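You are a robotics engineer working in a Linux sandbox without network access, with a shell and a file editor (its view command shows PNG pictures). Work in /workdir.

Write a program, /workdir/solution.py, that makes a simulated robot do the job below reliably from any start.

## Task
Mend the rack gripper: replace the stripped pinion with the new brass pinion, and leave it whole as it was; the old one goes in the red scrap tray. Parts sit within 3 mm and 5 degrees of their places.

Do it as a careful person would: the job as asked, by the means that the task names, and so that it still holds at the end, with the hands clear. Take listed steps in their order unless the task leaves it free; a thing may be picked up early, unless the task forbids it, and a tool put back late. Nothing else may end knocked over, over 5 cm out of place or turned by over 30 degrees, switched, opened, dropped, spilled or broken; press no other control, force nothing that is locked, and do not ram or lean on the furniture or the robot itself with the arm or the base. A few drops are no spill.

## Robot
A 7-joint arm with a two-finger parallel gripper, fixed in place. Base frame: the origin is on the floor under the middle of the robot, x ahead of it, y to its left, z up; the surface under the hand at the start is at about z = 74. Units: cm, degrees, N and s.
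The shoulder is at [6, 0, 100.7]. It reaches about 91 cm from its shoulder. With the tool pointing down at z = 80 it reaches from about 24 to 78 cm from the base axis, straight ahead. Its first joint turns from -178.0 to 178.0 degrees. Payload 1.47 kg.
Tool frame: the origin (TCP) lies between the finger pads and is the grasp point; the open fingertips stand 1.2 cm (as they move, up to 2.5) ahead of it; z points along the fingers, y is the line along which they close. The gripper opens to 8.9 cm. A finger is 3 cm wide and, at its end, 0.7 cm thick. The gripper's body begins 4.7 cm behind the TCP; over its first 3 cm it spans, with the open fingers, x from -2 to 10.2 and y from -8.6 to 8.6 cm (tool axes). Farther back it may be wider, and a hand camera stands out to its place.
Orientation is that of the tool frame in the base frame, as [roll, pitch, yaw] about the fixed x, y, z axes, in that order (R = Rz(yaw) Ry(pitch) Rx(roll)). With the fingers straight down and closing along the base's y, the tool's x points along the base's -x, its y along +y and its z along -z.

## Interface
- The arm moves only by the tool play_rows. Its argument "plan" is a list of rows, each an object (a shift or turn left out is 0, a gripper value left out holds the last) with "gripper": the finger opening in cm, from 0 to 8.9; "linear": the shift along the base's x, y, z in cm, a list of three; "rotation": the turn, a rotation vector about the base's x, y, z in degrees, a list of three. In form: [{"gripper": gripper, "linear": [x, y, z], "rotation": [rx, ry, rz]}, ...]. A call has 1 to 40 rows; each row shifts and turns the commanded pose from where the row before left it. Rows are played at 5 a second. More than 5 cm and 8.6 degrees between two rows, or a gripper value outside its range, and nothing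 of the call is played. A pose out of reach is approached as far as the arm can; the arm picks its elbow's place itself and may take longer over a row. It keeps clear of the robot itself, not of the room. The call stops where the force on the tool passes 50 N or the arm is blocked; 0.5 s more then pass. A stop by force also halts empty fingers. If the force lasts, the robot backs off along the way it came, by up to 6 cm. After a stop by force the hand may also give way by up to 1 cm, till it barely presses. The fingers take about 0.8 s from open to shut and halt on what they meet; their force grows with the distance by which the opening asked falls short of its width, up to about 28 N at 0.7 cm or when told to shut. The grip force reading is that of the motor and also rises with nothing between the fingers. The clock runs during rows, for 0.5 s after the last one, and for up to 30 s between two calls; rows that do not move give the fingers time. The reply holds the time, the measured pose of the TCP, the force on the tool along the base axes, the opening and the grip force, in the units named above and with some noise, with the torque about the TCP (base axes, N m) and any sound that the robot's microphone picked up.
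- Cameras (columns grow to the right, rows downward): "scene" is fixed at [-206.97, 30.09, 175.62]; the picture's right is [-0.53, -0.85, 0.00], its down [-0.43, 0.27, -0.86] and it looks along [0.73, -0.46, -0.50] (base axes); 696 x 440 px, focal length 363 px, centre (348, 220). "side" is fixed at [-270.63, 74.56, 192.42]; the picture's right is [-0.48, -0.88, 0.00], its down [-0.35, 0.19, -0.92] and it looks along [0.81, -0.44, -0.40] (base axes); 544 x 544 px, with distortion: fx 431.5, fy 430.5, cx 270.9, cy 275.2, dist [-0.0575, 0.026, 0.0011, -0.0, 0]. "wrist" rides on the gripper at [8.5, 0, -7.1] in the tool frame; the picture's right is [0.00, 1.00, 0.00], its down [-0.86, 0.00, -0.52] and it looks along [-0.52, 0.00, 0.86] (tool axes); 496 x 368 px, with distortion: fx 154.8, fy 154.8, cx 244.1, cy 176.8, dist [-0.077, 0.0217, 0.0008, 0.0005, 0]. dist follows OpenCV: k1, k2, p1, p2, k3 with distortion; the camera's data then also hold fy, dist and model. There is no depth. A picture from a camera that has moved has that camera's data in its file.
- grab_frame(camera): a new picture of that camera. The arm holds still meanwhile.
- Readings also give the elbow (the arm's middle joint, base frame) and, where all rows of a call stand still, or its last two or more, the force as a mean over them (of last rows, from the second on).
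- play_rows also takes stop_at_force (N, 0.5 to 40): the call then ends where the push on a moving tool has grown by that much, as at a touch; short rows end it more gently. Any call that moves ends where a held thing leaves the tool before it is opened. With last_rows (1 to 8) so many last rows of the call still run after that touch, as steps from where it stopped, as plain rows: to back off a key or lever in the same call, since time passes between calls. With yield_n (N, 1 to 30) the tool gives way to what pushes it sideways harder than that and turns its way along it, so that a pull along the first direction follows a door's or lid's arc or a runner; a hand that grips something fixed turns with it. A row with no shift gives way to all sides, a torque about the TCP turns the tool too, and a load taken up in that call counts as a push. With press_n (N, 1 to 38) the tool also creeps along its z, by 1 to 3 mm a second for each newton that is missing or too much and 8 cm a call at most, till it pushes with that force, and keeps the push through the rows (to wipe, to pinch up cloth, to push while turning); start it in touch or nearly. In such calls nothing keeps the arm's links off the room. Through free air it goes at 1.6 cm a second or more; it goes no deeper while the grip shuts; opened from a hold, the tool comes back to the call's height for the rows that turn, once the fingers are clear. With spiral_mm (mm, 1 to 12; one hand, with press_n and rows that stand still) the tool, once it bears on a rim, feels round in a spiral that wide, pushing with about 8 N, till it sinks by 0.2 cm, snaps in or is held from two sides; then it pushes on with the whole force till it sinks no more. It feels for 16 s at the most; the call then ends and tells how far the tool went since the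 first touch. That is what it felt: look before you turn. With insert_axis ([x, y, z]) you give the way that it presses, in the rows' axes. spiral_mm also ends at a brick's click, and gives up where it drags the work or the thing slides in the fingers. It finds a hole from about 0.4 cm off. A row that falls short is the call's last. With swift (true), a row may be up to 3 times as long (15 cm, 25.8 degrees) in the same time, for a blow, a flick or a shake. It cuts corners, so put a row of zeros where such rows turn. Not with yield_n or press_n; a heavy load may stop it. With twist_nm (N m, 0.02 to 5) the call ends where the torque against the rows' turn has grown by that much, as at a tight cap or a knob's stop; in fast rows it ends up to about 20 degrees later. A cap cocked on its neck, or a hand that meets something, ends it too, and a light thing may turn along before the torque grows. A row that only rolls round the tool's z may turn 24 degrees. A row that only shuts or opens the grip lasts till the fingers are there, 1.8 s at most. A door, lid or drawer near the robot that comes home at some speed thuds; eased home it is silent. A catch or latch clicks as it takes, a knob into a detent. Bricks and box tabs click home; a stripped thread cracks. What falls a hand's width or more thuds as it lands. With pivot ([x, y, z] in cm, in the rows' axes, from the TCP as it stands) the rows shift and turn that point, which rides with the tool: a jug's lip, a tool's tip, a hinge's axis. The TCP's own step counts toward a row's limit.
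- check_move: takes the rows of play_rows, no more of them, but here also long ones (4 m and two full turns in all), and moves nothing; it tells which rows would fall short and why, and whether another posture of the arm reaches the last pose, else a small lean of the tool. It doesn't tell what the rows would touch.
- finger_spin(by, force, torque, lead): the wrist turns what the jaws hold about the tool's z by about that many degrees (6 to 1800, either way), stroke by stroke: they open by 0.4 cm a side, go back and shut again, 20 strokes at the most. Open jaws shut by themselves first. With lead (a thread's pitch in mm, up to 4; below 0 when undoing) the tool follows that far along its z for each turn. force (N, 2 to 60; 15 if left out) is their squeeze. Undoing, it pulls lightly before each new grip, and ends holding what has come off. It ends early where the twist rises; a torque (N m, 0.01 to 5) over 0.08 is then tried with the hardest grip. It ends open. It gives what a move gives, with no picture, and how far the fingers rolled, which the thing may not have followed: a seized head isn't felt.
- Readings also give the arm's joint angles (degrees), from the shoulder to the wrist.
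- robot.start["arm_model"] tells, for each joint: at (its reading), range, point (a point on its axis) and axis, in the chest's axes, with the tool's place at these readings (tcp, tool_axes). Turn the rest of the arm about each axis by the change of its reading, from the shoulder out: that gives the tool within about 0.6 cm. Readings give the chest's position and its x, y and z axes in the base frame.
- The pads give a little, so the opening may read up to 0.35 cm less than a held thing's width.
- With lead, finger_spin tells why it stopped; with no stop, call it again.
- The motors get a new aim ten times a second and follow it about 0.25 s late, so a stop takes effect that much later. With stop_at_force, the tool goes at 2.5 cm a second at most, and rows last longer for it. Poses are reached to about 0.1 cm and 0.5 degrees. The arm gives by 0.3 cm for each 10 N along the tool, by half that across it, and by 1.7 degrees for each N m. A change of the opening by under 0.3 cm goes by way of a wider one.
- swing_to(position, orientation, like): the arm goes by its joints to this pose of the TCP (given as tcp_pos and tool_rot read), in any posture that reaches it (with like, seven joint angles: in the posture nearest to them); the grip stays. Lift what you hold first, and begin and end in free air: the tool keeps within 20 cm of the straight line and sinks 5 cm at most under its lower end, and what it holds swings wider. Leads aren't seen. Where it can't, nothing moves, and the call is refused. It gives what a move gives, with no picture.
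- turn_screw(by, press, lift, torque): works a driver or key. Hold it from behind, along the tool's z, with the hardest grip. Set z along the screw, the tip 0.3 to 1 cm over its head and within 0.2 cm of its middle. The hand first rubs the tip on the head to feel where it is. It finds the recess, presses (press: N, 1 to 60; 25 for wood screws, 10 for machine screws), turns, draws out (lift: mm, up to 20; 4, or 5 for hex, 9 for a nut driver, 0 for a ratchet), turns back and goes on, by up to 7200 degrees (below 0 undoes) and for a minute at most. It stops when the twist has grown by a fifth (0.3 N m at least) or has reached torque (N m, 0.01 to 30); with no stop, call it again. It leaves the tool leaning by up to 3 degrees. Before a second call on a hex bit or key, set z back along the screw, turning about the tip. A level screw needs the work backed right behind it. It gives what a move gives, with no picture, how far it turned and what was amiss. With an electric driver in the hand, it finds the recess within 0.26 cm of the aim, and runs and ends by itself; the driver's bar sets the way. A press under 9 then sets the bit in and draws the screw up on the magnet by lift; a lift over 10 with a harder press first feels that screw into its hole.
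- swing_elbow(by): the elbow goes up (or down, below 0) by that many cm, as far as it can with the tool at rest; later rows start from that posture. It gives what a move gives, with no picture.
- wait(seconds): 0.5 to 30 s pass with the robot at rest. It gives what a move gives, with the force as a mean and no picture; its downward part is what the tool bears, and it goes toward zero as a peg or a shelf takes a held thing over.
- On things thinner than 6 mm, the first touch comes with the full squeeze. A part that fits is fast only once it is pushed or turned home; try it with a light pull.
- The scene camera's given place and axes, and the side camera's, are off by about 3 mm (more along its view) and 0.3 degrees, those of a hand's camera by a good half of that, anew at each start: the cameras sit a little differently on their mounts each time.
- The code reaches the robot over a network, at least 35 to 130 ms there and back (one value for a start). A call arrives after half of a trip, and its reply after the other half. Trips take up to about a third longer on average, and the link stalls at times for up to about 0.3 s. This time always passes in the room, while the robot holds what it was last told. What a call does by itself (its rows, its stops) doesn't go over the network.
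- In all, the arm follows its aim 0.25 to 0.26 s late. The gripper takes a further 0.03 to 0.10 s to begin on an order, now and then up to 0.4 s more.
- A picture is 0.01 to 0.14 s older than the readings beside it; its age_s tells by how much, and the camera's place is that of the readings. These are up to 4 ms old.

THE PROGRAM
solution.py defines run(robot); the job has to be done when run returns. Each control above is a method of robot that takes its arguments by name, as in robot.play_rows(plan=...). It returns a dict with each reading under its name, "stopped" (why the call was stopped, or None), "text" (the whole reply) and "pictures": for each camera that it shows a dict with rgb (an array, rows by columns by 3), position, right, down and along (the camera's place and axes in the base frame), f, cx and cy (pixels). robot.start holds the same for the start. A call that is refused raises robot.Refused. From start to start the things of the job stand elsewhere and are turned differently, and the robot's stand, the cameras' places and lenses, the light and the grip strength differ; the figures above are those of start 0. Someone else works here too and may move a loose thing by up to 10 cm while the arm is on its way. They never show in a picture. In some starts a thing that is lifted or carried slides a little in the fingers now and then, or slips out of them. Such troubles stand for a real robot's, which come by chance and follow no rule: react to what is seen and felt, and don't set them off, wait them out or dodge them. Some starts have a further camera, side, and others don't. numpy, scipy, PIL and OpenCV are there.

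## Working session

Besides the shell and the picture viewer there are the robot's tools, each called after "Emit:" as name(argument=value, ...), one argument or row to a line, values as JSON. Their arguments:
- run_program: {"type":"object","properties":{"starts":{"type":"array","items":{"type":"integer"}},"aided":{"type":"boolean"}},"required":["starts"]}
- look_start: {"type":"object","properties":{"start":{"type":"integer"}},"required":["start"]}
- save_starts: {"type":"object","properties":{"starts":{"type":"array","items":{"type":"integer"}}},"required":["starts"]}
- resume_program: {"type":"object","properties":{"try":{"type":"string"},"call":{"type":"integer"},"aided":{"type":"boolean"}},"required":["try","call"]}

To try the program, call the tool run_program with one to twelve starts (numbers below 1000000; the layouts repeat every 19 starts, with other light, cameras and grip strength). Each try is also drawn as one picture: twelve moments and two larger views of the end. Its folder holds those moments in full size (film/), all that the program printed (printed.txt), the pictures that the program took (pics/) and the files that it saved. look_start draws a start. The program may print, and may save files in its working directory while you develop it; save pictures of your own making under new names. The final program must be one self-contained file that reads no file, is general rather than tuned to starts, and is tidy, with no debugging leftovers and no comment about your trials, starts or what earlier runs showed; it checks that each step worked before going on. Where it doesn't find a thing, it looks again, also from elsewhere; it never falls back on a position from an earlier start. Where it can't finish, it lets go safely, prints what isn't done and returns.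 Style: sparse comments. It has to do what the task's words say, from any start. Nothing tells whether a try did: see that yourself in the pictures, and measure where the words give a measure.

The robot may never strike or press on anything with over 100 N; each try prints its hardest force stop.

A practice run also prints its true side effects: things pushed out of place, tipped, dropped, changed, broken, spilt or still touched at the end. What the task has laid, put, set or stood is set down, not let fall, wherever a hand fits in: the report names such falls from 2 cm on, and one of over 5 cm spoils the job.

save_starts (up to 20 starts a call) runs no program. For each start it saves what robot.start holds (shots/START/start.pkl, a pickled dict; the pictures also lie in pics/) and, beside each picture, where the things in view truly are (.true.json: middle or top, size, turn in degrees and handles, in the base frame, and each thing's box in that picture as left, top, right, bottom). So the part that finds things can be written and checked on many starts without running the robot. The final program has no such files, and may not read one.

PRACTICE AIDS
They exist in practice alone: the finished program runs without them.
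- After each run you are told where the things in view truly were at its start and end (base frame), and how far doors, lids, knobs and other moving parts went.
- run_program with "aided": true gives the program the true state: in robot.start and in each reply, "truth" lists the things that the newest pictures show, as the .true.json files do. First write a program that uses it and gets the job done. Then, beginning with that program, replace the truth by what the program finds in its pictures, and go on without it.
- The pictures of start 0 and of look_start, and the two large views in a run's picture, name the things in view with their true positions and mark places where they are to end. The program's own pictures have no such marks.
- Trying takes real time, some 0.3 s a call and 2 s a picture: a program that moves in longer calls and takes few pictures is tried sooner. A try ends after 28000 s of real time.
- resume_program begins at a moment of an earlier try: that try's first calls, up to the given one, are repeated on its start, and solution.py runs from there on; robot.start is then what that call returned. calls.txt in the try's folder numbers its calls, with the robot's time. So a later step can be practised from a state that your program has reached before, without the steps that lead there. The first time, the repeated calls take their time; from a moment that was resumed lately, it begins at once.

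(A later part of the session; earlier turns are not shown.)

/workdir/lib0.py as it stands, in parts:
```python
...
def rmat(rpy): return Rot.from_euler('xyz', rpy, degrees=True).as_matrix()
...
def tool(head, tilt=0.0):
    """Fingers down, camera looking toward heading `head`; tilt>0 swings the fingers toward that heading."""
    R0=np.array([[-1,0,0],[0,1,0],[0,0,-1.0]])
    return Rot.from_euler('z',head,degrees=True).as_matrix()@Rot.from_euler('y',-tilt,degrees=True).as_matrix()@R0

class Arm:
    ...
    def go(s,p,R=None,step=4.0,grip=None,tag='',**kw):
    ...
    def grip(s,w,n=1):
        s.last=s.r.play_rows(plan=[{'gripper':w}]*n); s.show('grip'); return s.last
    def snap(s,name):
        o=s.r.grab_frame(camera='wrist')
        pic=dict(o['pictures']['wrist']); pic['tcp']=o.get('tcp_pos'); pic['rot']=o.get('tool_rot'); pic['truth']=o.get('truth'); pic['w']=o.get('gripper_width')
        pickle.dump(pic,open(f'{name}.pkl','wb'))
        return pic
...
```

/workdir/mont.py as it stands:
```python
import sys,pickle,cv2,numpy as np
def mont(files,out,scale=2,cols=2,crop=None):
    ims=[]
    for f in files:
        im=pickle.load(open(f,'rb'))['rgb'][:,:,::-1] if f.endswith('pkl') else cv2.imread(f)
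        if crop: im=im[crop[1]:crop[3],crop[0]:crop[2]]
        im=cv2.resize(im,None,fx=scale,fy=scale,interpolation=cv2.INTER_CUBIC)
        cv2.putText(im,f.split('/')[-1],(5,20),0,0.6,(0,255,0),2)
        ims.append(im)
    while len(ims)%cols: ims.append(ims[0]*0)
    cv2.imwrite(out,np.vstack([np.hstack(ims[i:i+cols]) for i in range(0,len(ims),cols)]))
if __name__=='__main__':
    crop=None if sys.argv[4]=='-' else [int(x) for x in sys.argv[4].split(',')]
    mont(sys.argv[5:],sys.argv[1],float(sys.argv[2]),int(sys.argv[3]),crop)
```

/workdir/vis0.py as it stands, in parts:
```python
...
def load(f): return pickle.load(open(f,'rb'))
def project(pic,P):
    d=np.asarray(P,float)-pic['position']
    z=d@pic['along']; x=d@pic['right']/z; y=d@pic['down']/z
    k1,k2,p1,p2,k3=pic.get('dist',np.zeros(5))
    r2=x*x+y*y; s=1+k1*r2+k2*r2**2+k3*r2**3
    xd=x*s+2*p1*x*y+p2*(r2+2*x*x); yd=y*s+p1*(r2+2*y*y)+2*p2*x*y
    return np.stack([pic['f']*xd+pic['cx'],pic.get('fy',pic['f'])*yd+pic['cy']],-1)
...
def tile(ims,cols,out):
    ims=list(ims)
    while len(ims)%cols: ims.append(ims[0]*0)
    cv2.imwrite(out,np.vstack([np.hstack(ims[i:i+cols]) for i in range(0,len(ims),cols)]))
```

View /workdir/tmp/a.png

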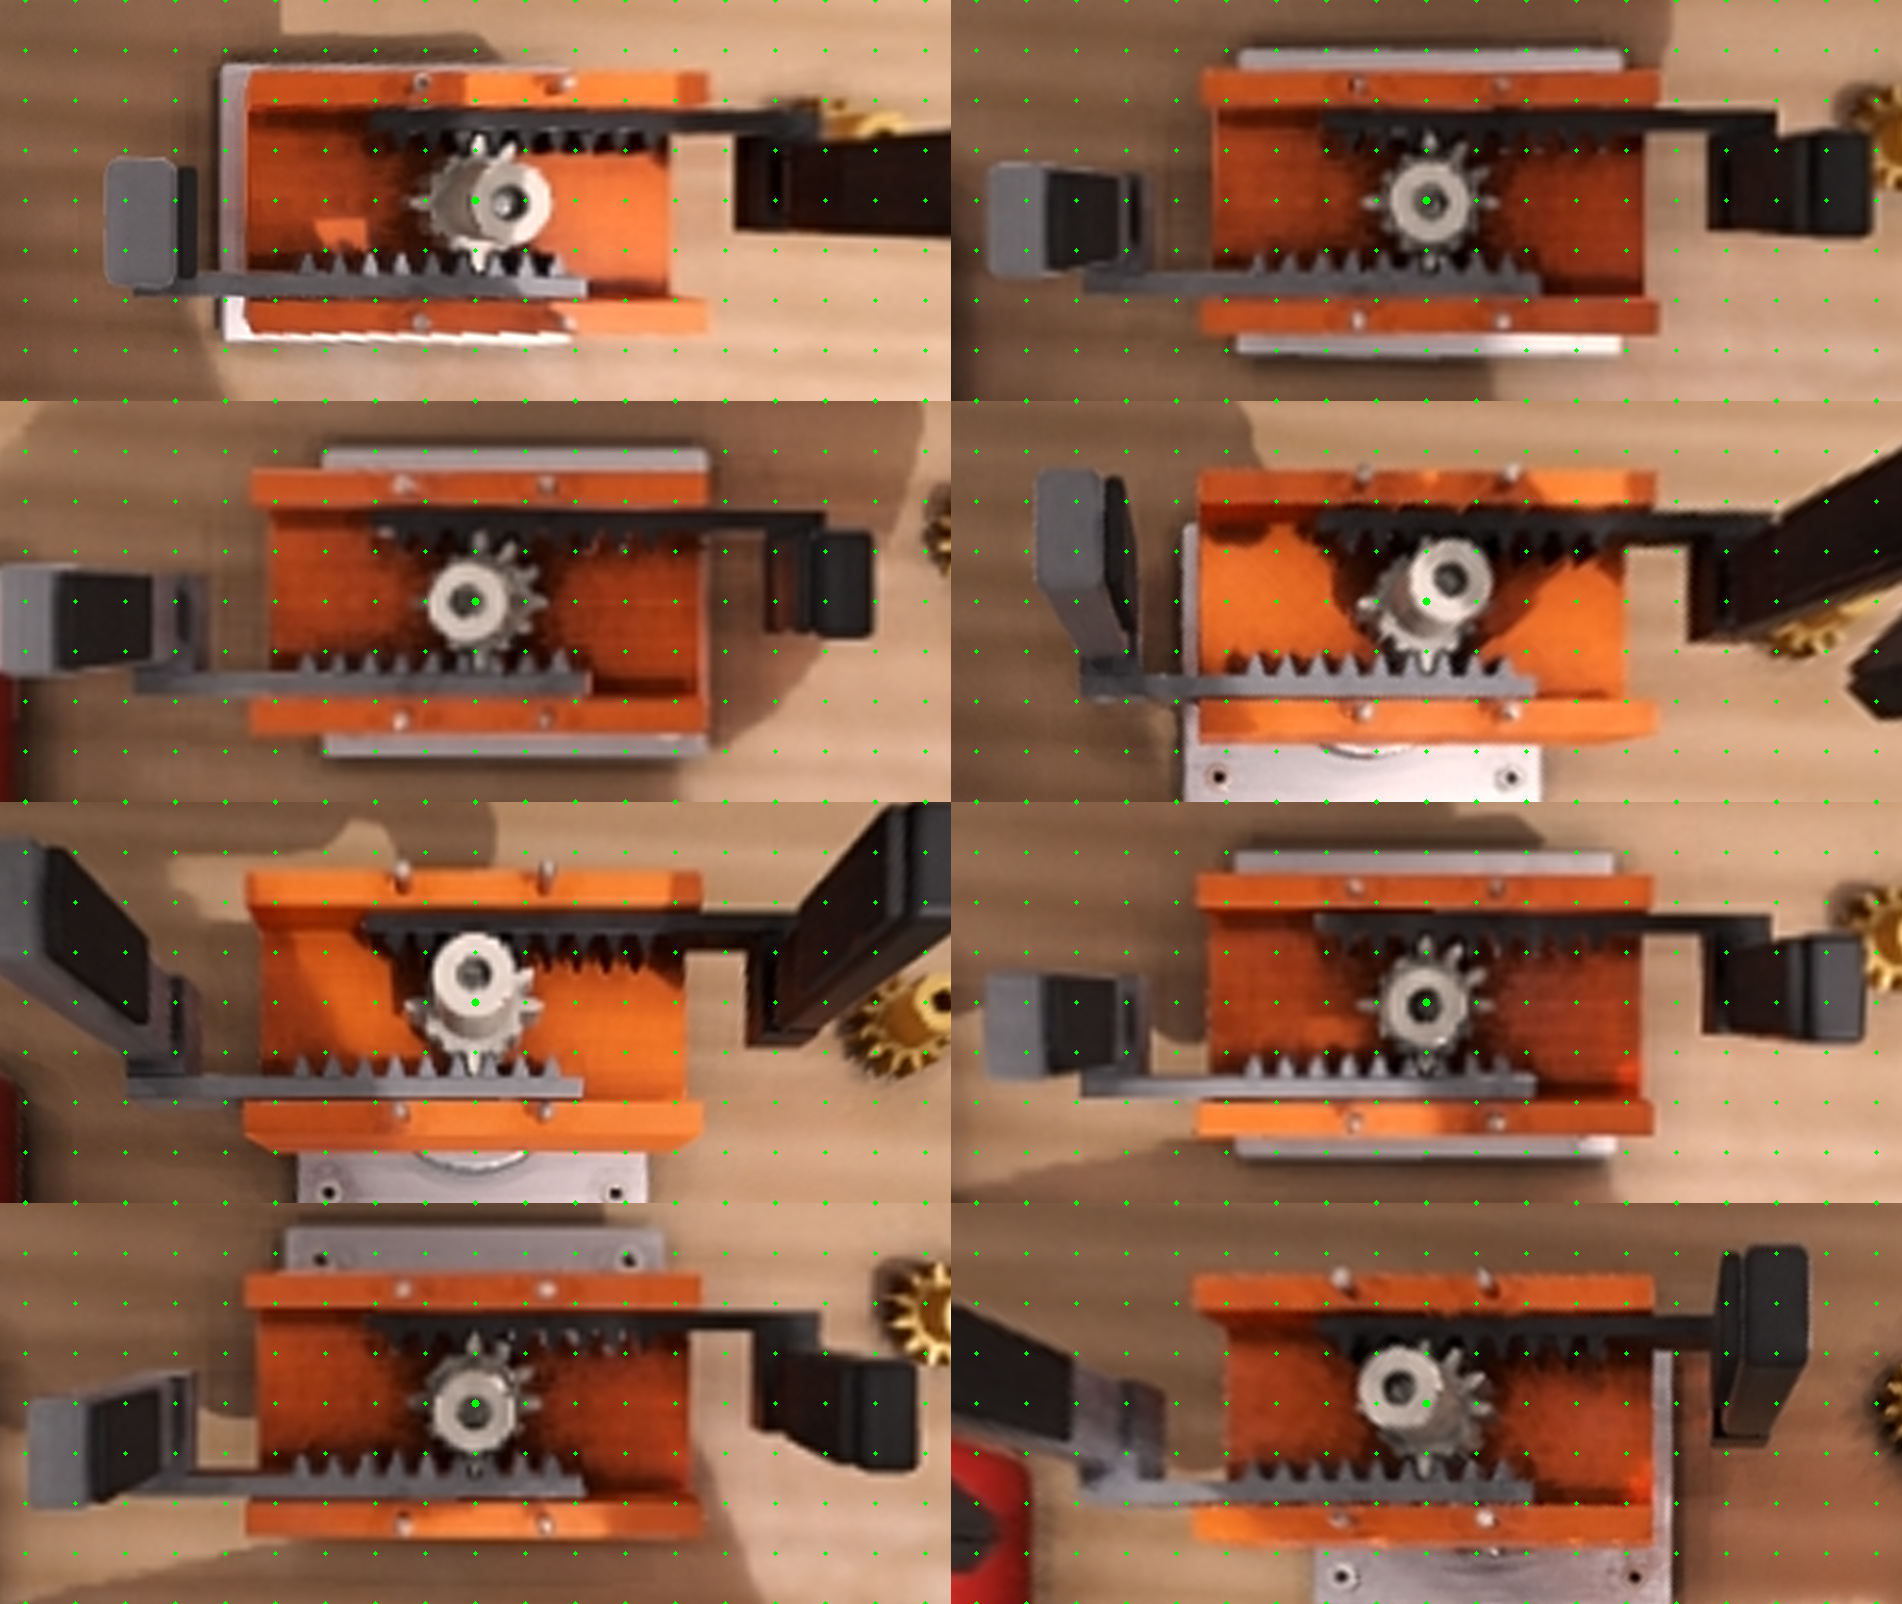

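```bash
cd /workdir; cat > body.py <<'EOF'

def run(robot):
    a=Arm(robot)
    c0=np.array([26.72,49.39,0]); yaw=-45
    u=np.array([np.cos(np.radians(yaw)),np.sin(np.radians(yaw)),0]); v=np.array([-u[1],u[0],0]); Z=np.array([0,0,1.])
    H=yaw
    a.go(c0+85*Z,tool(H),grip=2.6); a.snap('p0')
    a.go(c0+82.15*Z,step=0.5,stop_at_force=5); a.snap('p1')
    a.grip(0); a.snap('p2')
    for dz in (0.1,0.2,0.3,0.4,0.6,1.0,2):
        a.go(c0+(82.15+dz)*Z,step=0.1,tag='lift')
    a.snap('p3')
    a.go(c0+87*Z); a.snap('p4')
    T=np.array([10.5,60,0])
    a.go(T+87*Z); a.snap('p5')
    a.go(T+78.5*Z);  a.go(T+77*Z,step=0.1,stop_at_force=3); a.snap('p6')
    a.grip(3.0); a.go(T+82*Z); a.snap('p7')
    a.go(T+88*Z,grip=8.9); a.snap('p8')
    c=c0+80.3*Z
    k=0
    for h,t,dz,back in ((0,0,4,3),(0,-25,6,5),(0,20,5,0),(45,0,5,2),(90,0,4,3),(90,-25,6,5),(90,25,4,-3)):
        hd=np.array([np.cos(np.radians(H+h)),np.sin(np.radians(H+h)),0])
        a.go(c+(dz+1)*Z+back*hd*0.5,tool(H+h,t*0.5))
        a.go(c+dz*Z+back*hd,tool(H+h,t)); a.snap(f'e{k}'); k+=1
    a.go(c+8*Z,tool(H+90))
    B=np.array([36.6,41.9,0])
    a.go(B+88*Z); a.snap('b0')
    a.go(B+82*Z+5*v); a.snap('b1')
    a.go(B+80*Z+6*v); a.snap('b2')
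    a.go(B+81*Z,grip=3.5); a.snap('b3')
    a.go(B+77.55*Z,step=0.5,stop_at_force=5); a.snap('b4')
    a.grip(0); a.snap('b5')
    a.go(B+87*Z); a.snap('b6')
    print(a.last.get('truth'))
    a.go(c0+87*Z); a.snap('b7')
    a.go(c0+84.5*Z); a.snap('b8')
    for i in range(8):
        e=c0+84.5*Z-np.array(a.last['tcp_pos'])
        a.go(a.p+e,tag='corr')
    print(a.last.get('truth'))
EOF
cat lib0.py body.py > solution.py
```

```text
(no output)
```

Emit:
resume_program(
  try="runs/005_start5",
  call=63,
  aided=true,
)

```text
start 5: the program ran to its end; ended at 127 s after 74 calls; force stops 0; side effects: none; picture: runs/006_start5/film.png
truly, at the start (base frame, cm): brass pinion middle [36.6, 41.9, 75.0], turned -154.0 degrees; gear cover middle [26.7, 49.4, 80.3], turned -45.0 degrees; red scrap tray top [10.5, 60.0, 74.4], turned -45.0 degrees; black gripper jaw middle [30.9, 46.2, 80.4], slid to 0.0 (shut 0.0, open 2.0); grey gripper jaw middle [22.6, 52.5, 80.4], slid to 0.0 (shut 0.0, open 2.0); gripper leaflet middle [36.1, 74.0, 87.3], turned -38.0 degrees; red scrap tray middle [10.5, 60.0, 75.4], turned -45.0 degrees
truly, at the end (base frame, cm): brass pinion middle [36.6, 41.9, 75.0], turned -154.0 degrees; gear cover middle [16.8, 39.5, 74.8], turned -45.0 degrees; stripped pinion middle [10.6, 60.0, 75.4], turned -45.0 degrees; red scrap tray top [10.5, 60.0, 74.4], turned -45.0 degrees; black gripper jaw middle [30.8, 46.2, 80.4], slid to 0.09 (shut 0.0, open 2.0); grey gripper jaw middle [22.6, 52.5, 80.4], slid to 0.0 (shut 0.0, open 2.0); red scrap tray middle [10.5, 60.0, 75.4], turned -45.0 degrees; gripper leaflet middle [36.1, 74.0, 87.3], turned -38.0 degrees; red wire reel middle [69.5, 51.8, 75.2], turned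 135.0 degrees
truly, parts that move: black gripper jaw slides from 0 (shut) to 20 (open) mm: 0 at the start, 0 to 0.9 on the way, 0.9 at the end; grey gripper jaw slides from 0 (shut) to 20 (open) mm: 0 at the start, 0 to 0 on the way, 0 at the end
39 84.5 ] at [26.69, 49.24, 84.47] [180.0, 0.0, -135.0] F [0.6, 1.2, -0.8] T [-0.02, -0.02, -0.03] w 0.02 g 22.8 stop None
corr t 121.5 aim [26.75 49.54 84.53] at [26.75, 49.38, 84.46] [180.0, 0.0, -135.0] F [0.7, -0.3, -0.4] T [-0.04, -0.01, 0.01] w 0.02 g 22.7 stop None
corr t 122.3 aim [26.72 49.55 84.57] at [26.68, 49.45, 84.6] [180.0, 0.0, -135.0] F [0.3, 0.1, -0.3] T [0.0, -0.02, -0.01] w 0.02 g 22.8 stop None
corr t 123.2 aim [26.76 49.49 84.47] at [26.76, 49.37, 84.48] [180.0, 0.0, -135.0] F [0.5, 0.7, 0.2] T [0.0, 0.01, -0.03] w 0.02 g 22.4 stop None
corr t 124.0 aim [26.72 49.51 84.49] at [26.66, 49.45, 84.48] [180.0, 0.0, -135.0] F [-0.1, 0.6, -0.2] T [0.01, 0.03, -0.03] w 0.02 g 22.8 stop None
corr t 124.8 aim [26.78 49.45 84.51] at [26.77, 49.37, 84.48] [180.0, 0.0, -135.0] F [-0.4, 0.3, -1.1] T [0.03, -0.02, 0.0] w 0.02 g 22.6 stop None
corr t 125.6 aim [26.73 49.47 84.53] at [26.68, 49.29, 84.46] [180.0, 0.0, -135.0] F [1.1, 0.0, 0.1] T [0.0, 0.03, 0.01] w 0.02 g 22.9 stop None
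corr t 126.5 aim [26.77 49.57 84.57] at [26.67, 49.46, 84.59] [180.0, 0.0, -135.0] F [0.6, 0.7, -0.1] T [0.03, 0.0, 0.01] w 0.02 g 22.7 stop None
corr t 127.3 aim [26.82 49.5  84.48] at [26.78, 49.38, 84.49] [180.0, 0.0, -135.0] F [1.0, -0.5, 0.3] T [0.03, 0.04, -0.01] w 0.02 g 22.8 stop None
[{'name': 'brass pinion', 'centre': [36.6, 41.9, 75.0], 'size': [2.8, 2.8, 2.0], 'yaw': -154.0, 'tilt': 0, 'foot_top_z': [74.0, 76.0]}, {'name': 'gear cover', 'centre': [16.8, 39.5, 74.8], 'size': [4.4, 5.3, 1.6], 'yaw': -45.0, 'tilt': 0, 'foot_top_z': [74.0, 75.6]}, {'name': 'stripped pinion', 'centre': [10.6, 60.0, 75.4], 'size': [2.8, 2.8, 2.0], 'yaw': -45.0, 'tilt': 0, 'foot_top_z': [74.4, 76.4]}, {'name': 'red scrap tray', 'top': [10.5, 60.0, 74.4], 'size': [11.0, 8.0], 'yaw': -45.0}, {'name': 'black gripper jaw', 'centre': [30.8, 46.2, 80.4], 'moves': 'slides', 'axis': [-0.71, 0.71, 0.0], 'now': 0.09, 'shut_open': [0.0, 2.0]}, {'name': 'grey gripper jaw', 'centre': [22.6, 52.5, 80.4], 'moves': 'slides', 'axis': [0.71, -0.71, 0.0], 'now': 0.0, 'shut_open': [0.0, 2.0]}, {'name': 'red scrap tray', 'centre': [10.5, 60.0, 75.4], 'size': [12.0, 9.0, 2.8], 'yaw': -45.0, 'tilt': 0, 'foot_top_z': [74.0, 76.8]}, {'name': 'gripper leaflet', 'centre': [36.1, 74.0, 87.3], 'size': [42.0, 19.3, 26.5], 'yaw': -38.0, 'tilt': 0, 'foot_top_z': [74.0, 100.5]}, {'name': 'red wire reel', 'centre': [69.5, 51.8, 75.2], 'size': [6.0, 6.0, 2.4], 'yaw': 135.0, 'tilt': 0, 'foot_top_z': [74.0, 76.4]}]
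```

```bash
cd /workdir; head -48 runs/006_start5/printed.txt | cut -c1-200; python3 mont.py tmp/a.png 3 3 135,90,355,290 runs/006_start5/p{0,1,2,3,4,5,6,7,8}.pkl;  python3 mont.py tmp/b.png 3 3 135,90,355,290 runs/006_start5/b{0,1,2,3,4,5,6,7,8}.pkl;  python3 mont.py tmp/c.png 3 3 135,70,355,270 runs/006_start5/e{0,1,2,3,4,5,6}.pkl
```

```text
 t 64.5 aim [26.72 49.39 85.  ] at [26.73, 49.4, 85.13] [-179.7, -0.1, 135.3] F [-0.3, -0.1, 0.2] T [-0.02, -0.05, -0.02] w 2.54 g 0.1 stop None
 t 66.4 aim [26.72 49.39 82.15] at [26.72, 49.37, 82.23] [-179.7, -0.1, 135.3] F [-0.4, 0.5, 0.1] T [-0.01, 0.0, 0.0] w 2.54 g 0.0 stop None
grip t 67.8 aim None at [26.72, 49.37, 82.24] [-179.8, -0.1, 135.4] F [-0.3, 0.1, 0.2] T [0.01, 0.01, -0.01] w 1.48 g 27.9 stop None
lift t 68.7 aim [26.72 49.39 82.25] at [26.72, 49.39, 82.36] [-179.8, -0.1, 135.4] F [-0.2, 0.3, -0.4] T [0.01, 0.0, -0.03] w 1.48 g 28.3 stop None
lift t 69.8 aim [26.72 49.39 82.35] at [26.72, 49.38, 82.42] [-179.8, -0.1, 135.4] F [0.1, 0.5, 0.5] T [-0.01, -0.05, 0.01] w 1.48 g 28.1 stop None
lift t 70.6 aim [26.72 49.39 82.45] at [26.72, 49.39, 82.55] [-179.8, -0.1, 135.4] F [-0.8, 0.5, 0.0] T [-0.01, 0.0, -0.01] w 1.48 g 28.1 stop None
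lift t 71.6 aim [26.72 49.39 82.55] at [26.73, 49.4, 82.56] [-179.8, -0.1, 135.4] F [0.4, -0.1, 0.0] T [0.01, 0.0, -0.01] w 1.48 g 28.3 stop None
lift t 72.6 aim [26.72 49.39 82.75] at [26.73, 49.39, 82.75] [-179.8, -0.1, 135.4] F [0.8, 0.4, 0.4] T [-0.01, -0.02, -0.02] w 1.48 g 28.0 stop None
lift t 74.3 aim [26.72 49.39 83.15] at [26.72, 49.38, 83.2] [-179.8, -0.1, 135.3] F [0.2, 0.4, -0.4] T [-0.04, -0.01, 0.0] w 1.48 g 27.3 stop None
lift t 76.9 aim [26.72 49.39 84.15] at [26.7, 49.4, 84.13] [-179.8, -0.1, 135.3] F [0.2, -0.1, 0.2] T [0.02, -0.03, 0.0] w 1.48 g 28.1 stop None
 t 77.8 aim [26.72 49.39 87.  ] at [26.76, 49.3, 87.02] [-179.7, -0.1, 135.3] F [-0.5, 0.0, -0.4] T [0.02, -0.01, 0.01] w 1.48 g 28.2 stop None
 t 79.7 aim [10.5 60.  87. ] at [10.53, 59.98, 87.01] [-180.0, -0.3, 135.0] F [0.1, -0.2, 0.4] T [-0.01, 0.01, 0.01] w 1.48 g 27.9 stop None
 t 81.0 aim [10.5 60.  78.5] at [10.53, 60.0, 78.52] [180.0, -0.3, 135.1] F [0.4, -0.9, -0.3] T [0.0, 0.02, 0.03] w 1.48 g 27.7 stop None
 t 83.4 aim [10.5 60.  77. ] at [10.54, 59.99, 78.03] [180.0, -0.2, 135.1] F [0.5, -0.4, 0.2] T [-0.01, -0.04, 0.01] w 1.48 g 27.7 stop stopped in row 8: the force on the tool changed by as much as wa
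grip t 84.5 aim None at [10.54, 59.99, 78.02] [180.0, -0.2, 135.1] F [0.2, -0.1, -1.0] T [0.01, 0.02, 0.03] w 2.99 g 0.1 stop None
 t 85.3 aim [10.5 60.  82. ] at [10.56, 59.98, 81.95] [-180.0, -0.2, 135.0] F [0.3, -0.3, 0.9] T [0.0, 0.0, 0.01] w 2.99 g 0.0 stop None
 t 87.0 aim [10.5 60.  88. ] at [10.45, 60.04, 87.97] [-180.0, -0.3, 135.0] F [-0.2, 0.3, 0.2] T [0.03, 0.0, -0.01] w 8.87 g 0.0 stop None
 t 88.9 aim [27.78 48.33 85.3 ] at [27.79, 48.29, 85.25] [179.9, -0.1, 135.1] F [-0.3, -0.5, -0.5] T [0.01, 0.04, -0.01] w 8.87 g 0.0 stop None
 t 89.8 aim [28.84 47.27 84.3 ] at [28.73, 47.22, 84.3] [179.8, 0.0, 135.2] F [-0.3, 0.4, -0.5] T [0.0, -0.03, 0.01] w 8.87 g 0.1 stop None
 t 90.9 aim [28.49 47.62 87.3 ] at [28.46, 47.66, 87.31] [-180.0, -12.4, 135.2] F [0.6, 0.1, 0.8] T [0.02, -0.03, 0.02] w 8.87 g 0.0 stop None
 t 92.7 aim [30.26 45.85 86.3 ] at [30.04, 45.92, 86.28] [-180.0, -24.9, 135.2] F [0.1, -0.4, -0.6] T [0.01, 0.0, -0.03] w 8.87 g 0.0 stop None
 t 94.4 aim [26.72 49.39 86.3 ] at [26.64, 49.44, 86.42] [180.0, 10.0, 134.7] F [0.3, -0.5, 0.1] T [-0.02, 0.05, 0.0] w 8.87 g 0.1 stop None
 t 96.2 aim [26.72 49.39 85.3 ] at [26.77, 49.34, 85.31] [179.9, 20.0, 134.9] F [-0.3, -0.7, -0.9] T [0.04, -0.03, 0.0] w 8.87 g 0.0 stop None
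 t 98.4 aim [27.72 49.39 86.3 ] at [27.66, 49.34, 86.21] [-179.9, -0.2, -179.8] F [0.2, 0.2, 0.2] T [0.03, 0.02, 0.02] w 8.87 g 0.1 stop None
 t 99.2 aim [28.72 49.39 85.3 ] at [28.65, 49.44, 85.26] [-179.9, -0.2, 180.0] F [0.3, -0.3, 0.7] T [-0.02, 0.0, 0.03] w 8.87 g 0.0 stop None
 t 101.3 aim [27.78 50.45 85.3 ] at [27.73, 50.48, 85.25] [179.9, -0.1, -134.8] F [0.0, 0.8, -0.2] T [-0.03, 0.02, -0.02] w 8.87 g 0.0 stop None
 t 102.2 aim [28.84 51.51 84.3 ] at [28.82, 51.5, 84.25] [-180.0, -0.2, -134.9] F [0.1, -0.6, 0.2] T [-0.05, 0.04, 0.01] w 8.87 g 0.1 stop None
 t 103.3 aim [28.49 51.16 87.3 ] at [28.49, 51.12, 87.28] [-179.9, -12.3, -135.0] F [-0.3, -0.4, -0.7] T [-0.01, 0.0, 0.0] w 8.87 g 0.2 stop None
 t 104.5 aim [30.26 52.93 86.3 ] at [30.2, 52.92, 86.22] [-179.9, -25.0, -135.0] F [0.1, 0.5, 0.3] T [-0.01, -0.02, 0.0] w 8.87 g 0.1 stop None
 t 106.4 aim [25.66 48.33 85.3 ] at [25.63, 48.29, 85.25] [-179.8, 12.5, -135.0] F [-1.0, 0.0, 0.1] T [-0.03, 0.01, -0.03] w 8.87 g 0.1 stop None
 t 107.4 aim [24.6  47.27 84.3 ] at [24.59, 47.09, 84.24] [179.9, 25.0, -135.2] F [-0.3, -0.5, -0.9] T [0.03, 0.01, 0.03] w 8.87 g 0.0 stop None
 t 109.0 aim [26.72 49.39 88.3 ] at [26.7, 49.35, 88.22] [179.8, 0.2, -134.9] F [-0.2, -0.5, -0.4] T [0.01, 0.01, 0.03] w 8.87 g 0.1 stop None
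 t 110.4 aim [36.6 41.9 88. ] at [36.55, 41.91, 88.05] [179.9, -0.1, -134.9] F [-1.1, 0.6, -0.6] T [0.01, -0.03, -0.01] w 8.87 g 0.1 stop None
 t 111.6 aim [40.14 45.44 82.  ] at [40.05, 45.45, 81.88] [180.0, -0.4, -134.9] F [0.2, -0.1, -0.8] T [0.01, 0.02, -0.02] w 8.87 g 0.1 stop None
 t 112.5 aim [40.84 46.14 80.  ] at [40.86, 46.19, 80.0] [-179.9, -0.2, -134.9] F [-0.5, -0.3, 0.7] T [0.04, 0.0, 0.01] w 8.87 g 0.1 stop None
 t 113.8 aim [36.6 41.9 81. ] at [36.55, 41.86, 80.9] [180.0, 0.1, -135.0] F [-0.9, 0.0, 0.2] T [0.0, 0.01, 0.01] w 3.49 g 0.1 stop None
 t 115.6 aim [36.6  41.9  77.55] at [36.58, 41.98, 79.69] [180.0, 0.0, -135.0] F [-0.3, 0.1, -0.2] T [-0.02, -0.01, -0.01] w 3.49 g 0.0 stop stopped in row 5: the force on the tool changed by as much 
grip t 116.9 aim None at [36.58, 41.86, 79.7] [180.0, 0.0, -135.0] F [-0.5, 0.5, 0.5] T [0.01, -0.02, -0.02] w 0.02 g 22.2 stop None
 t 118.1 aim [36.6 41.9 87. ] at [36.57, 41.82, 87.05] [180.0, 0.1, -135.0] F [-0.1, 0.0, -0.2] T [0.03, -0.02, -0.02] w 0.02 g 22.6 stop None
[{'name': 'brass pinion', 'centre': [36.6, 41.9, 75.0], 'size': [2.8, 2.8, 2.0], 'yaw': -154.0, 'tilt': 0, 'foot_top_z': [74.0, 76.0]}, {'name': 'gear cover', 'centre': [16.8, 39.5, 74.8], 'size': [4.
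 t 119.6 aim [26.72 49.39 87.  ] at [26.83, 49.28, 86.94] [-179.9, 0.0, -135.1] F [-0.7, -0.1, 0.7] T [-0.03, 0.03, 0.01] w 0.02 g 22.4 stop None
 t 120.6 aim [26.72 49.39 84.5 ] at [26.69, 49.24, 84.47] [180.0, 0.0, -135.0] F [0.6, 1.2, -0.8] T [-0.02, -0.02, -0.03] w 0.02 g 22.8 stop None
corr t 121.5 aim [26.75 49.54 84.53] at [26.75, 49.38, 84.46] [180.0, 0.0, -135.0] F [0.7, -0.3, -0.4] T [-0.04, -0.01, 0.01] w 0.02 g 22.7 stop None
corr t 122.3 aim [26.72 49.55 84.57] at [26.68, 49.45, 84.6] [180.0, 0.0, -135.0] F [0.3, 0.1, -0.3] T [0.0, -0.02, -0.01] w 0.02 g 22.8 stop None
corr t 123.2 aim [26.76 49.49 84.47] at [26.76, 49.37, 84.48] [180.0, 0.0, -135.0] F [0.5, 0.7, 0.2] T [0.0, 0.01, -0.03] w 0.02 g 22.4 stop None
corr t 124.0 aim [26.72 49.51 84.49] at [26.66, 49.45, 84.48] [180.0, 0.0, -135.0] F [-0.1, 0.6, -0.2] T [0.01, 0.03, -0.03] w 0.02 g 22.8 stop None
corr t 124.8 aim [26.78 49.45 84.51] at [26.77, 49.37, 84.48] [180.0, 0.0, -135.0] F [-0.4, 0.3, -1.1] T [0.03, -0.02, 0.0] w 0.02 g 22.6 stop None
corr t 125.6 aim [26.73 49.47 84.53] at [26.68, 49.29, 84.46] [180.0, 0.0, -135.0] F [1.1, 0.0, 0.1] T [0.0, 0.03, 0.01] w 0.02 g 22.9 stop None
```

View /workdir/tmp/a.png

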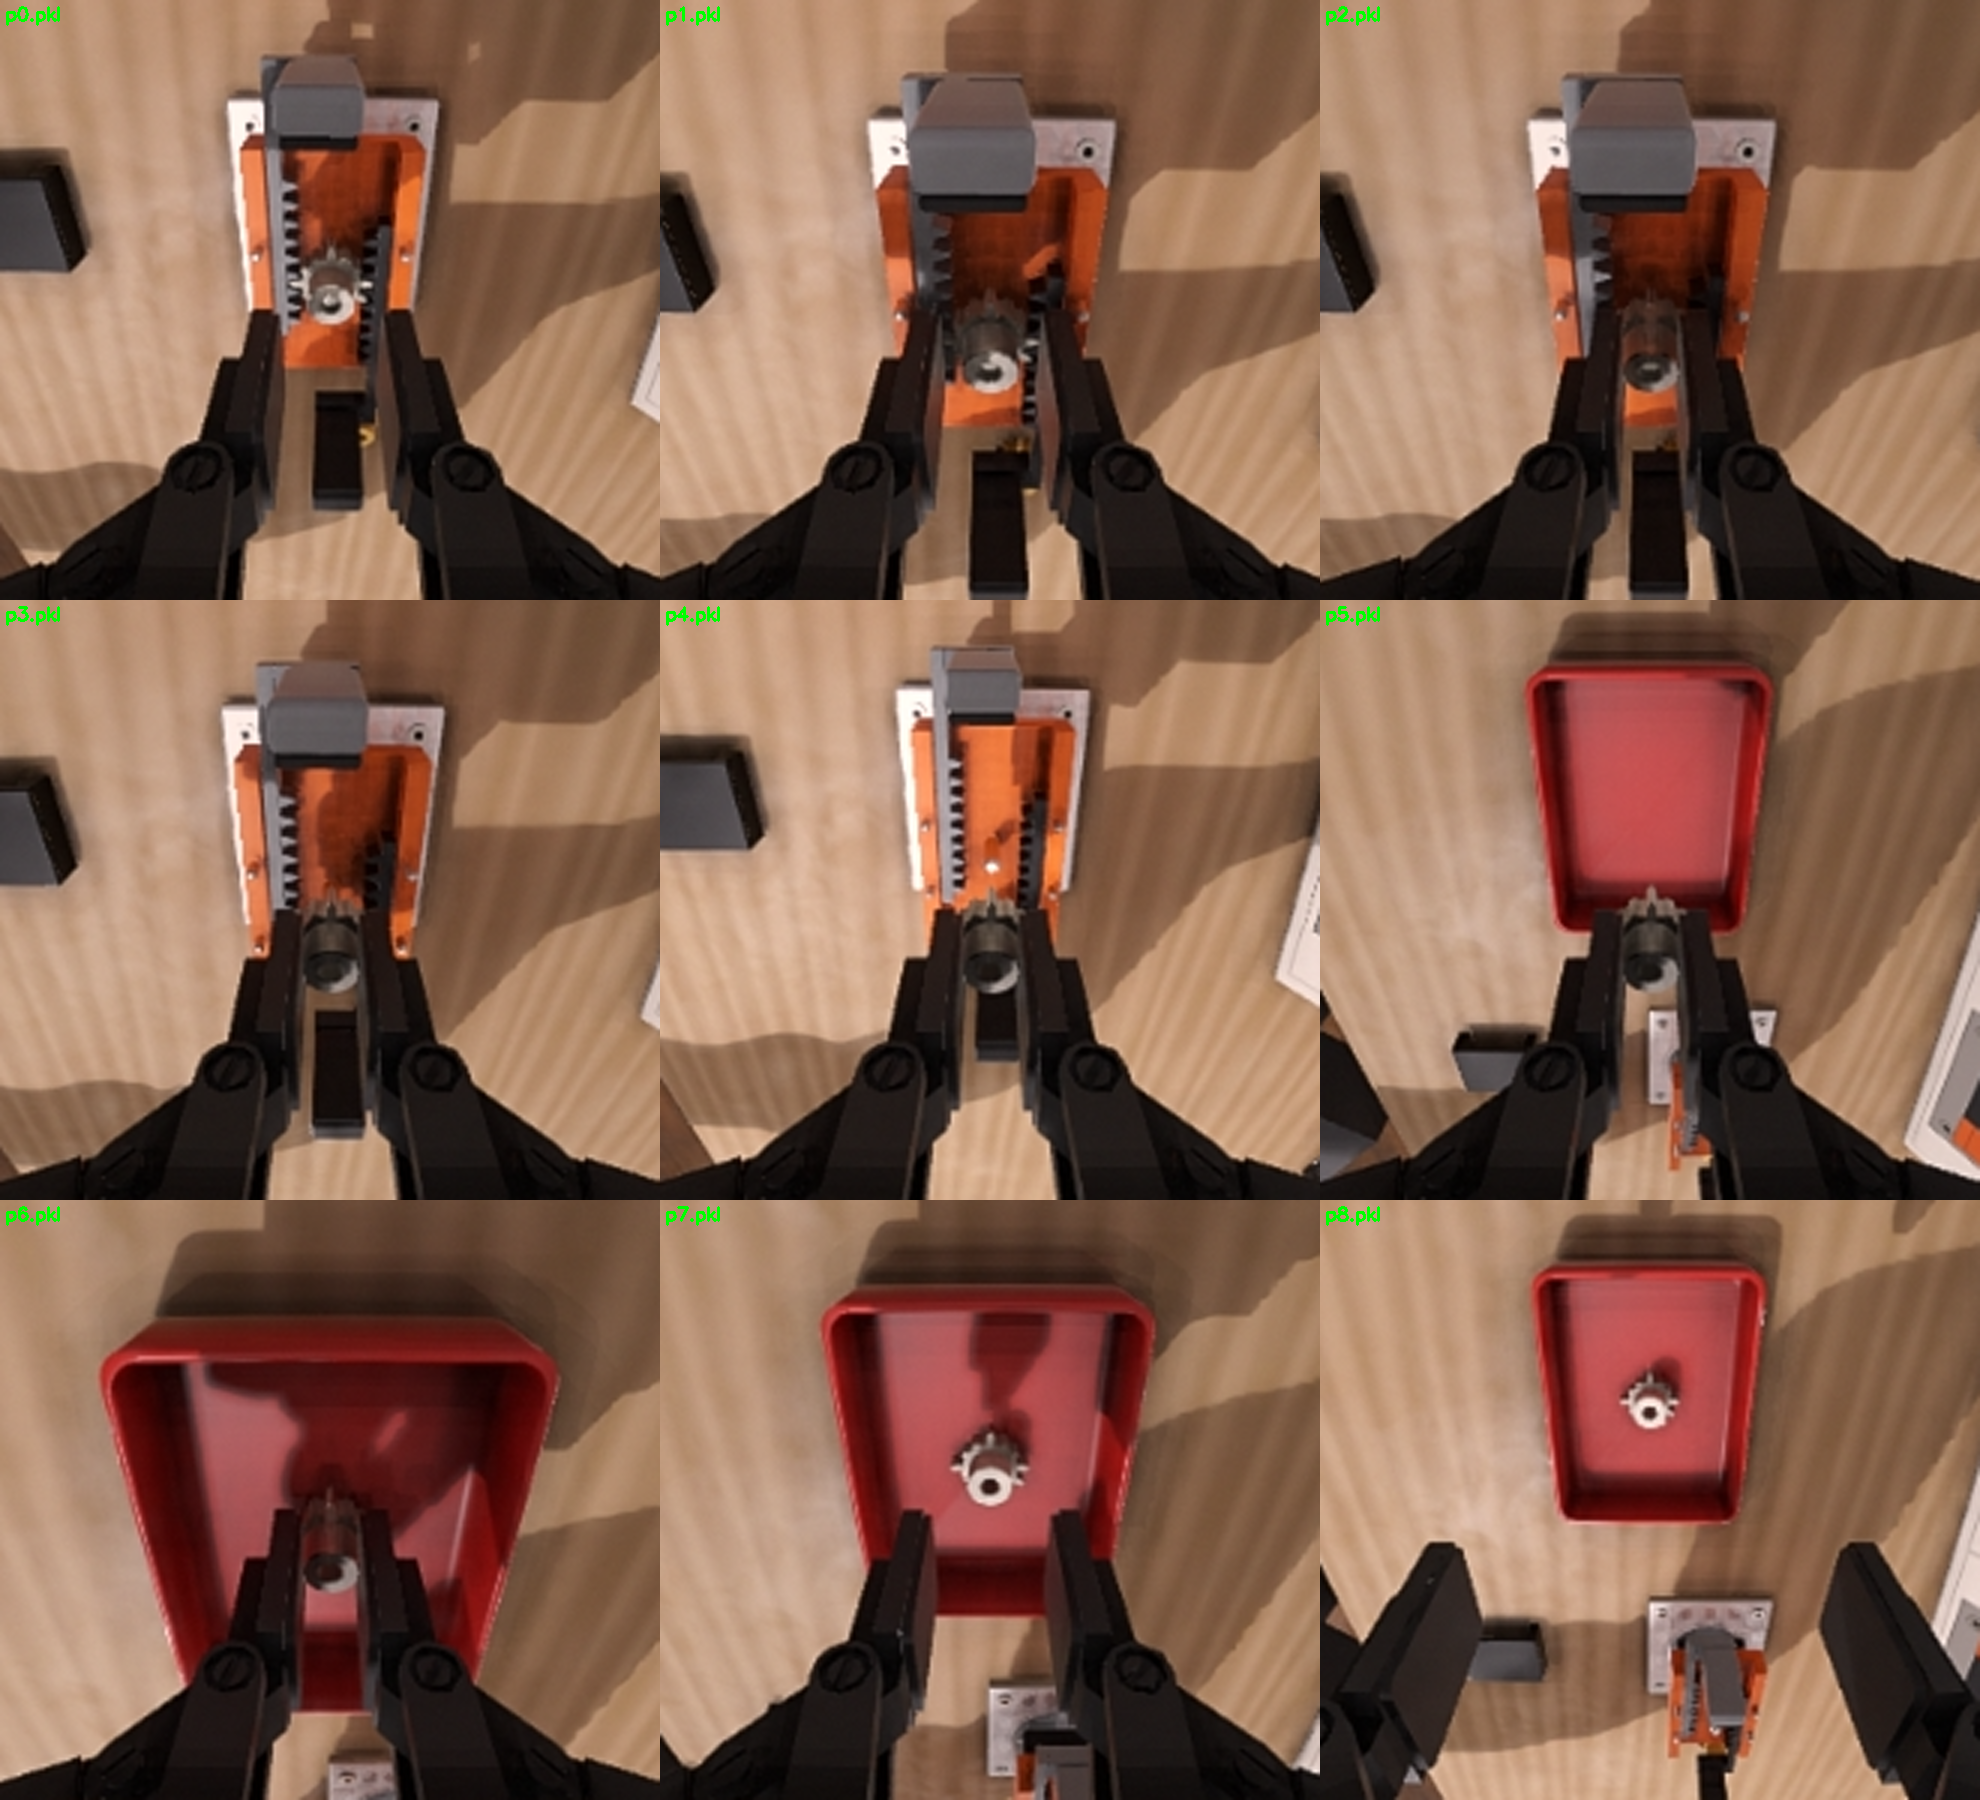

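View /workdir/tmp/b.png

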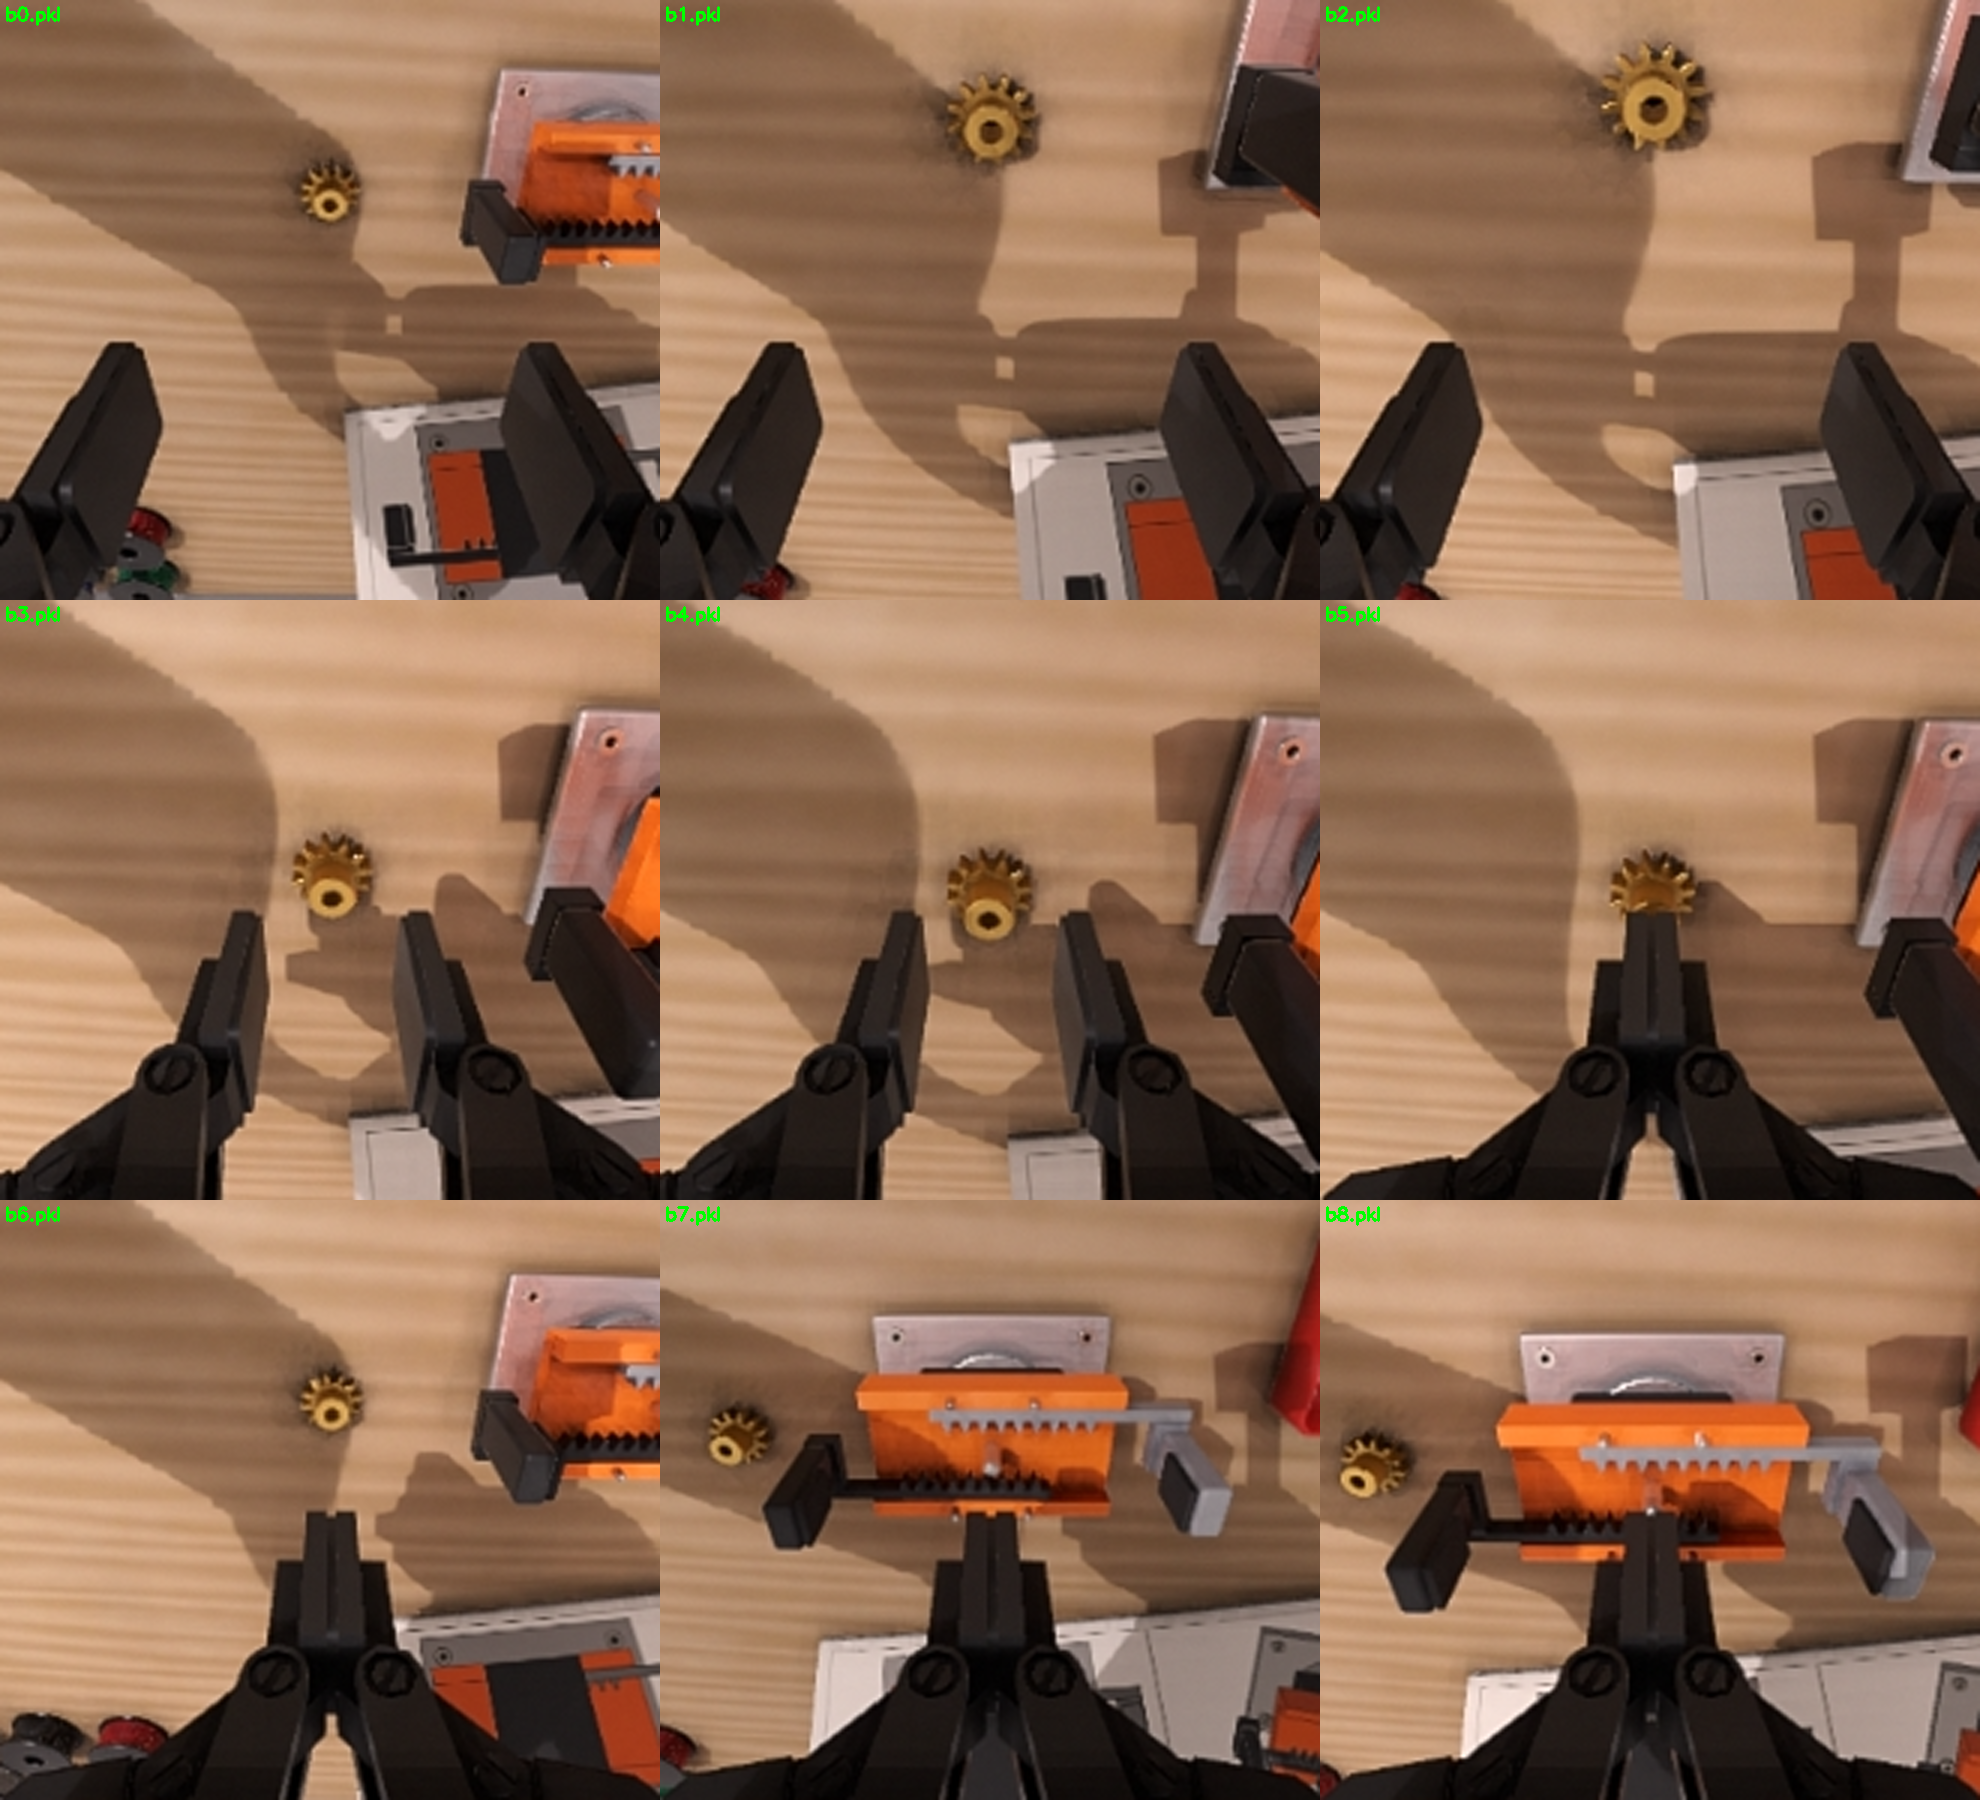

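```bash
cd /workdir; python3 - <<'EOF'
from vis0 import *
from lib0 import rmat
# hand profile on planes x=const (tool frame)
def prof(f,x,res=0.025):
    pic=load(f); R=rmat(pic['rot']); p=np.array(pic['tcp'])
    ys=np.arange(-10,10+1e-6,res); zs=np.arange(-8,3+1e-6,res)
    Y,Zz=np.meshgrid(ys,zs)
    P=p+x*R[:,0]+Y[...,None]*R[:,1]+Zz[...,None]*R[:,2]
    q=project(pic,P).astype(np.float32)
    im=cv2.remap(pic['rgb'][:,:,::-1],q[...,0],q[...,1],cv2.INTER_CUBIC)
    im=(255*(im/255.)**0.55).astype(np.uint8)
    for i in range(-10,11):
        for j in range(-8,4):
            cv2.circle(im,(int(round((i+10)/res)),int(round((j+8)/res))),2 if (i or j) else 4,(0,255,0),-1)
    cv2.putText(im,f"{pic['w']}",(10,420),0,1,(0,0,255),2)
    return im
tile([prof(f'runs/004_start5/f{w}.pkl',1.5) for w in (8.9,7.0,5.3,4.0,2.8,1.4)],2,'tmp/a.png')
EOF
```

```text
Traceback (most recent call last):
  File "<stdin>", line 17, in <module>
  File "<stdin>", line 5, in prof
  File "/workdir/lib0.py", line 4, in rmat
    def rmat(rpy): return Rot.from_euler('xyz', rpy, degrees=True).as_matrix()
                          ~~~~~~~~~~~~~~^^^^^^^^^^^^^^^^^^^^^^^^^^
  File "scipy/spatial/transform/_rotation.pyx", line 1428, in scipy.spatial.transform._rotation.Rotation.from_euler
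  File "scipy/spatial/transform/_rotation.pyx", line 541, in scipy.spatial.transform._rotation._format_angles
ValueError: Expected `angles` to be at most 2-dimensional with width equal to number of axes specified, got () for shape
```

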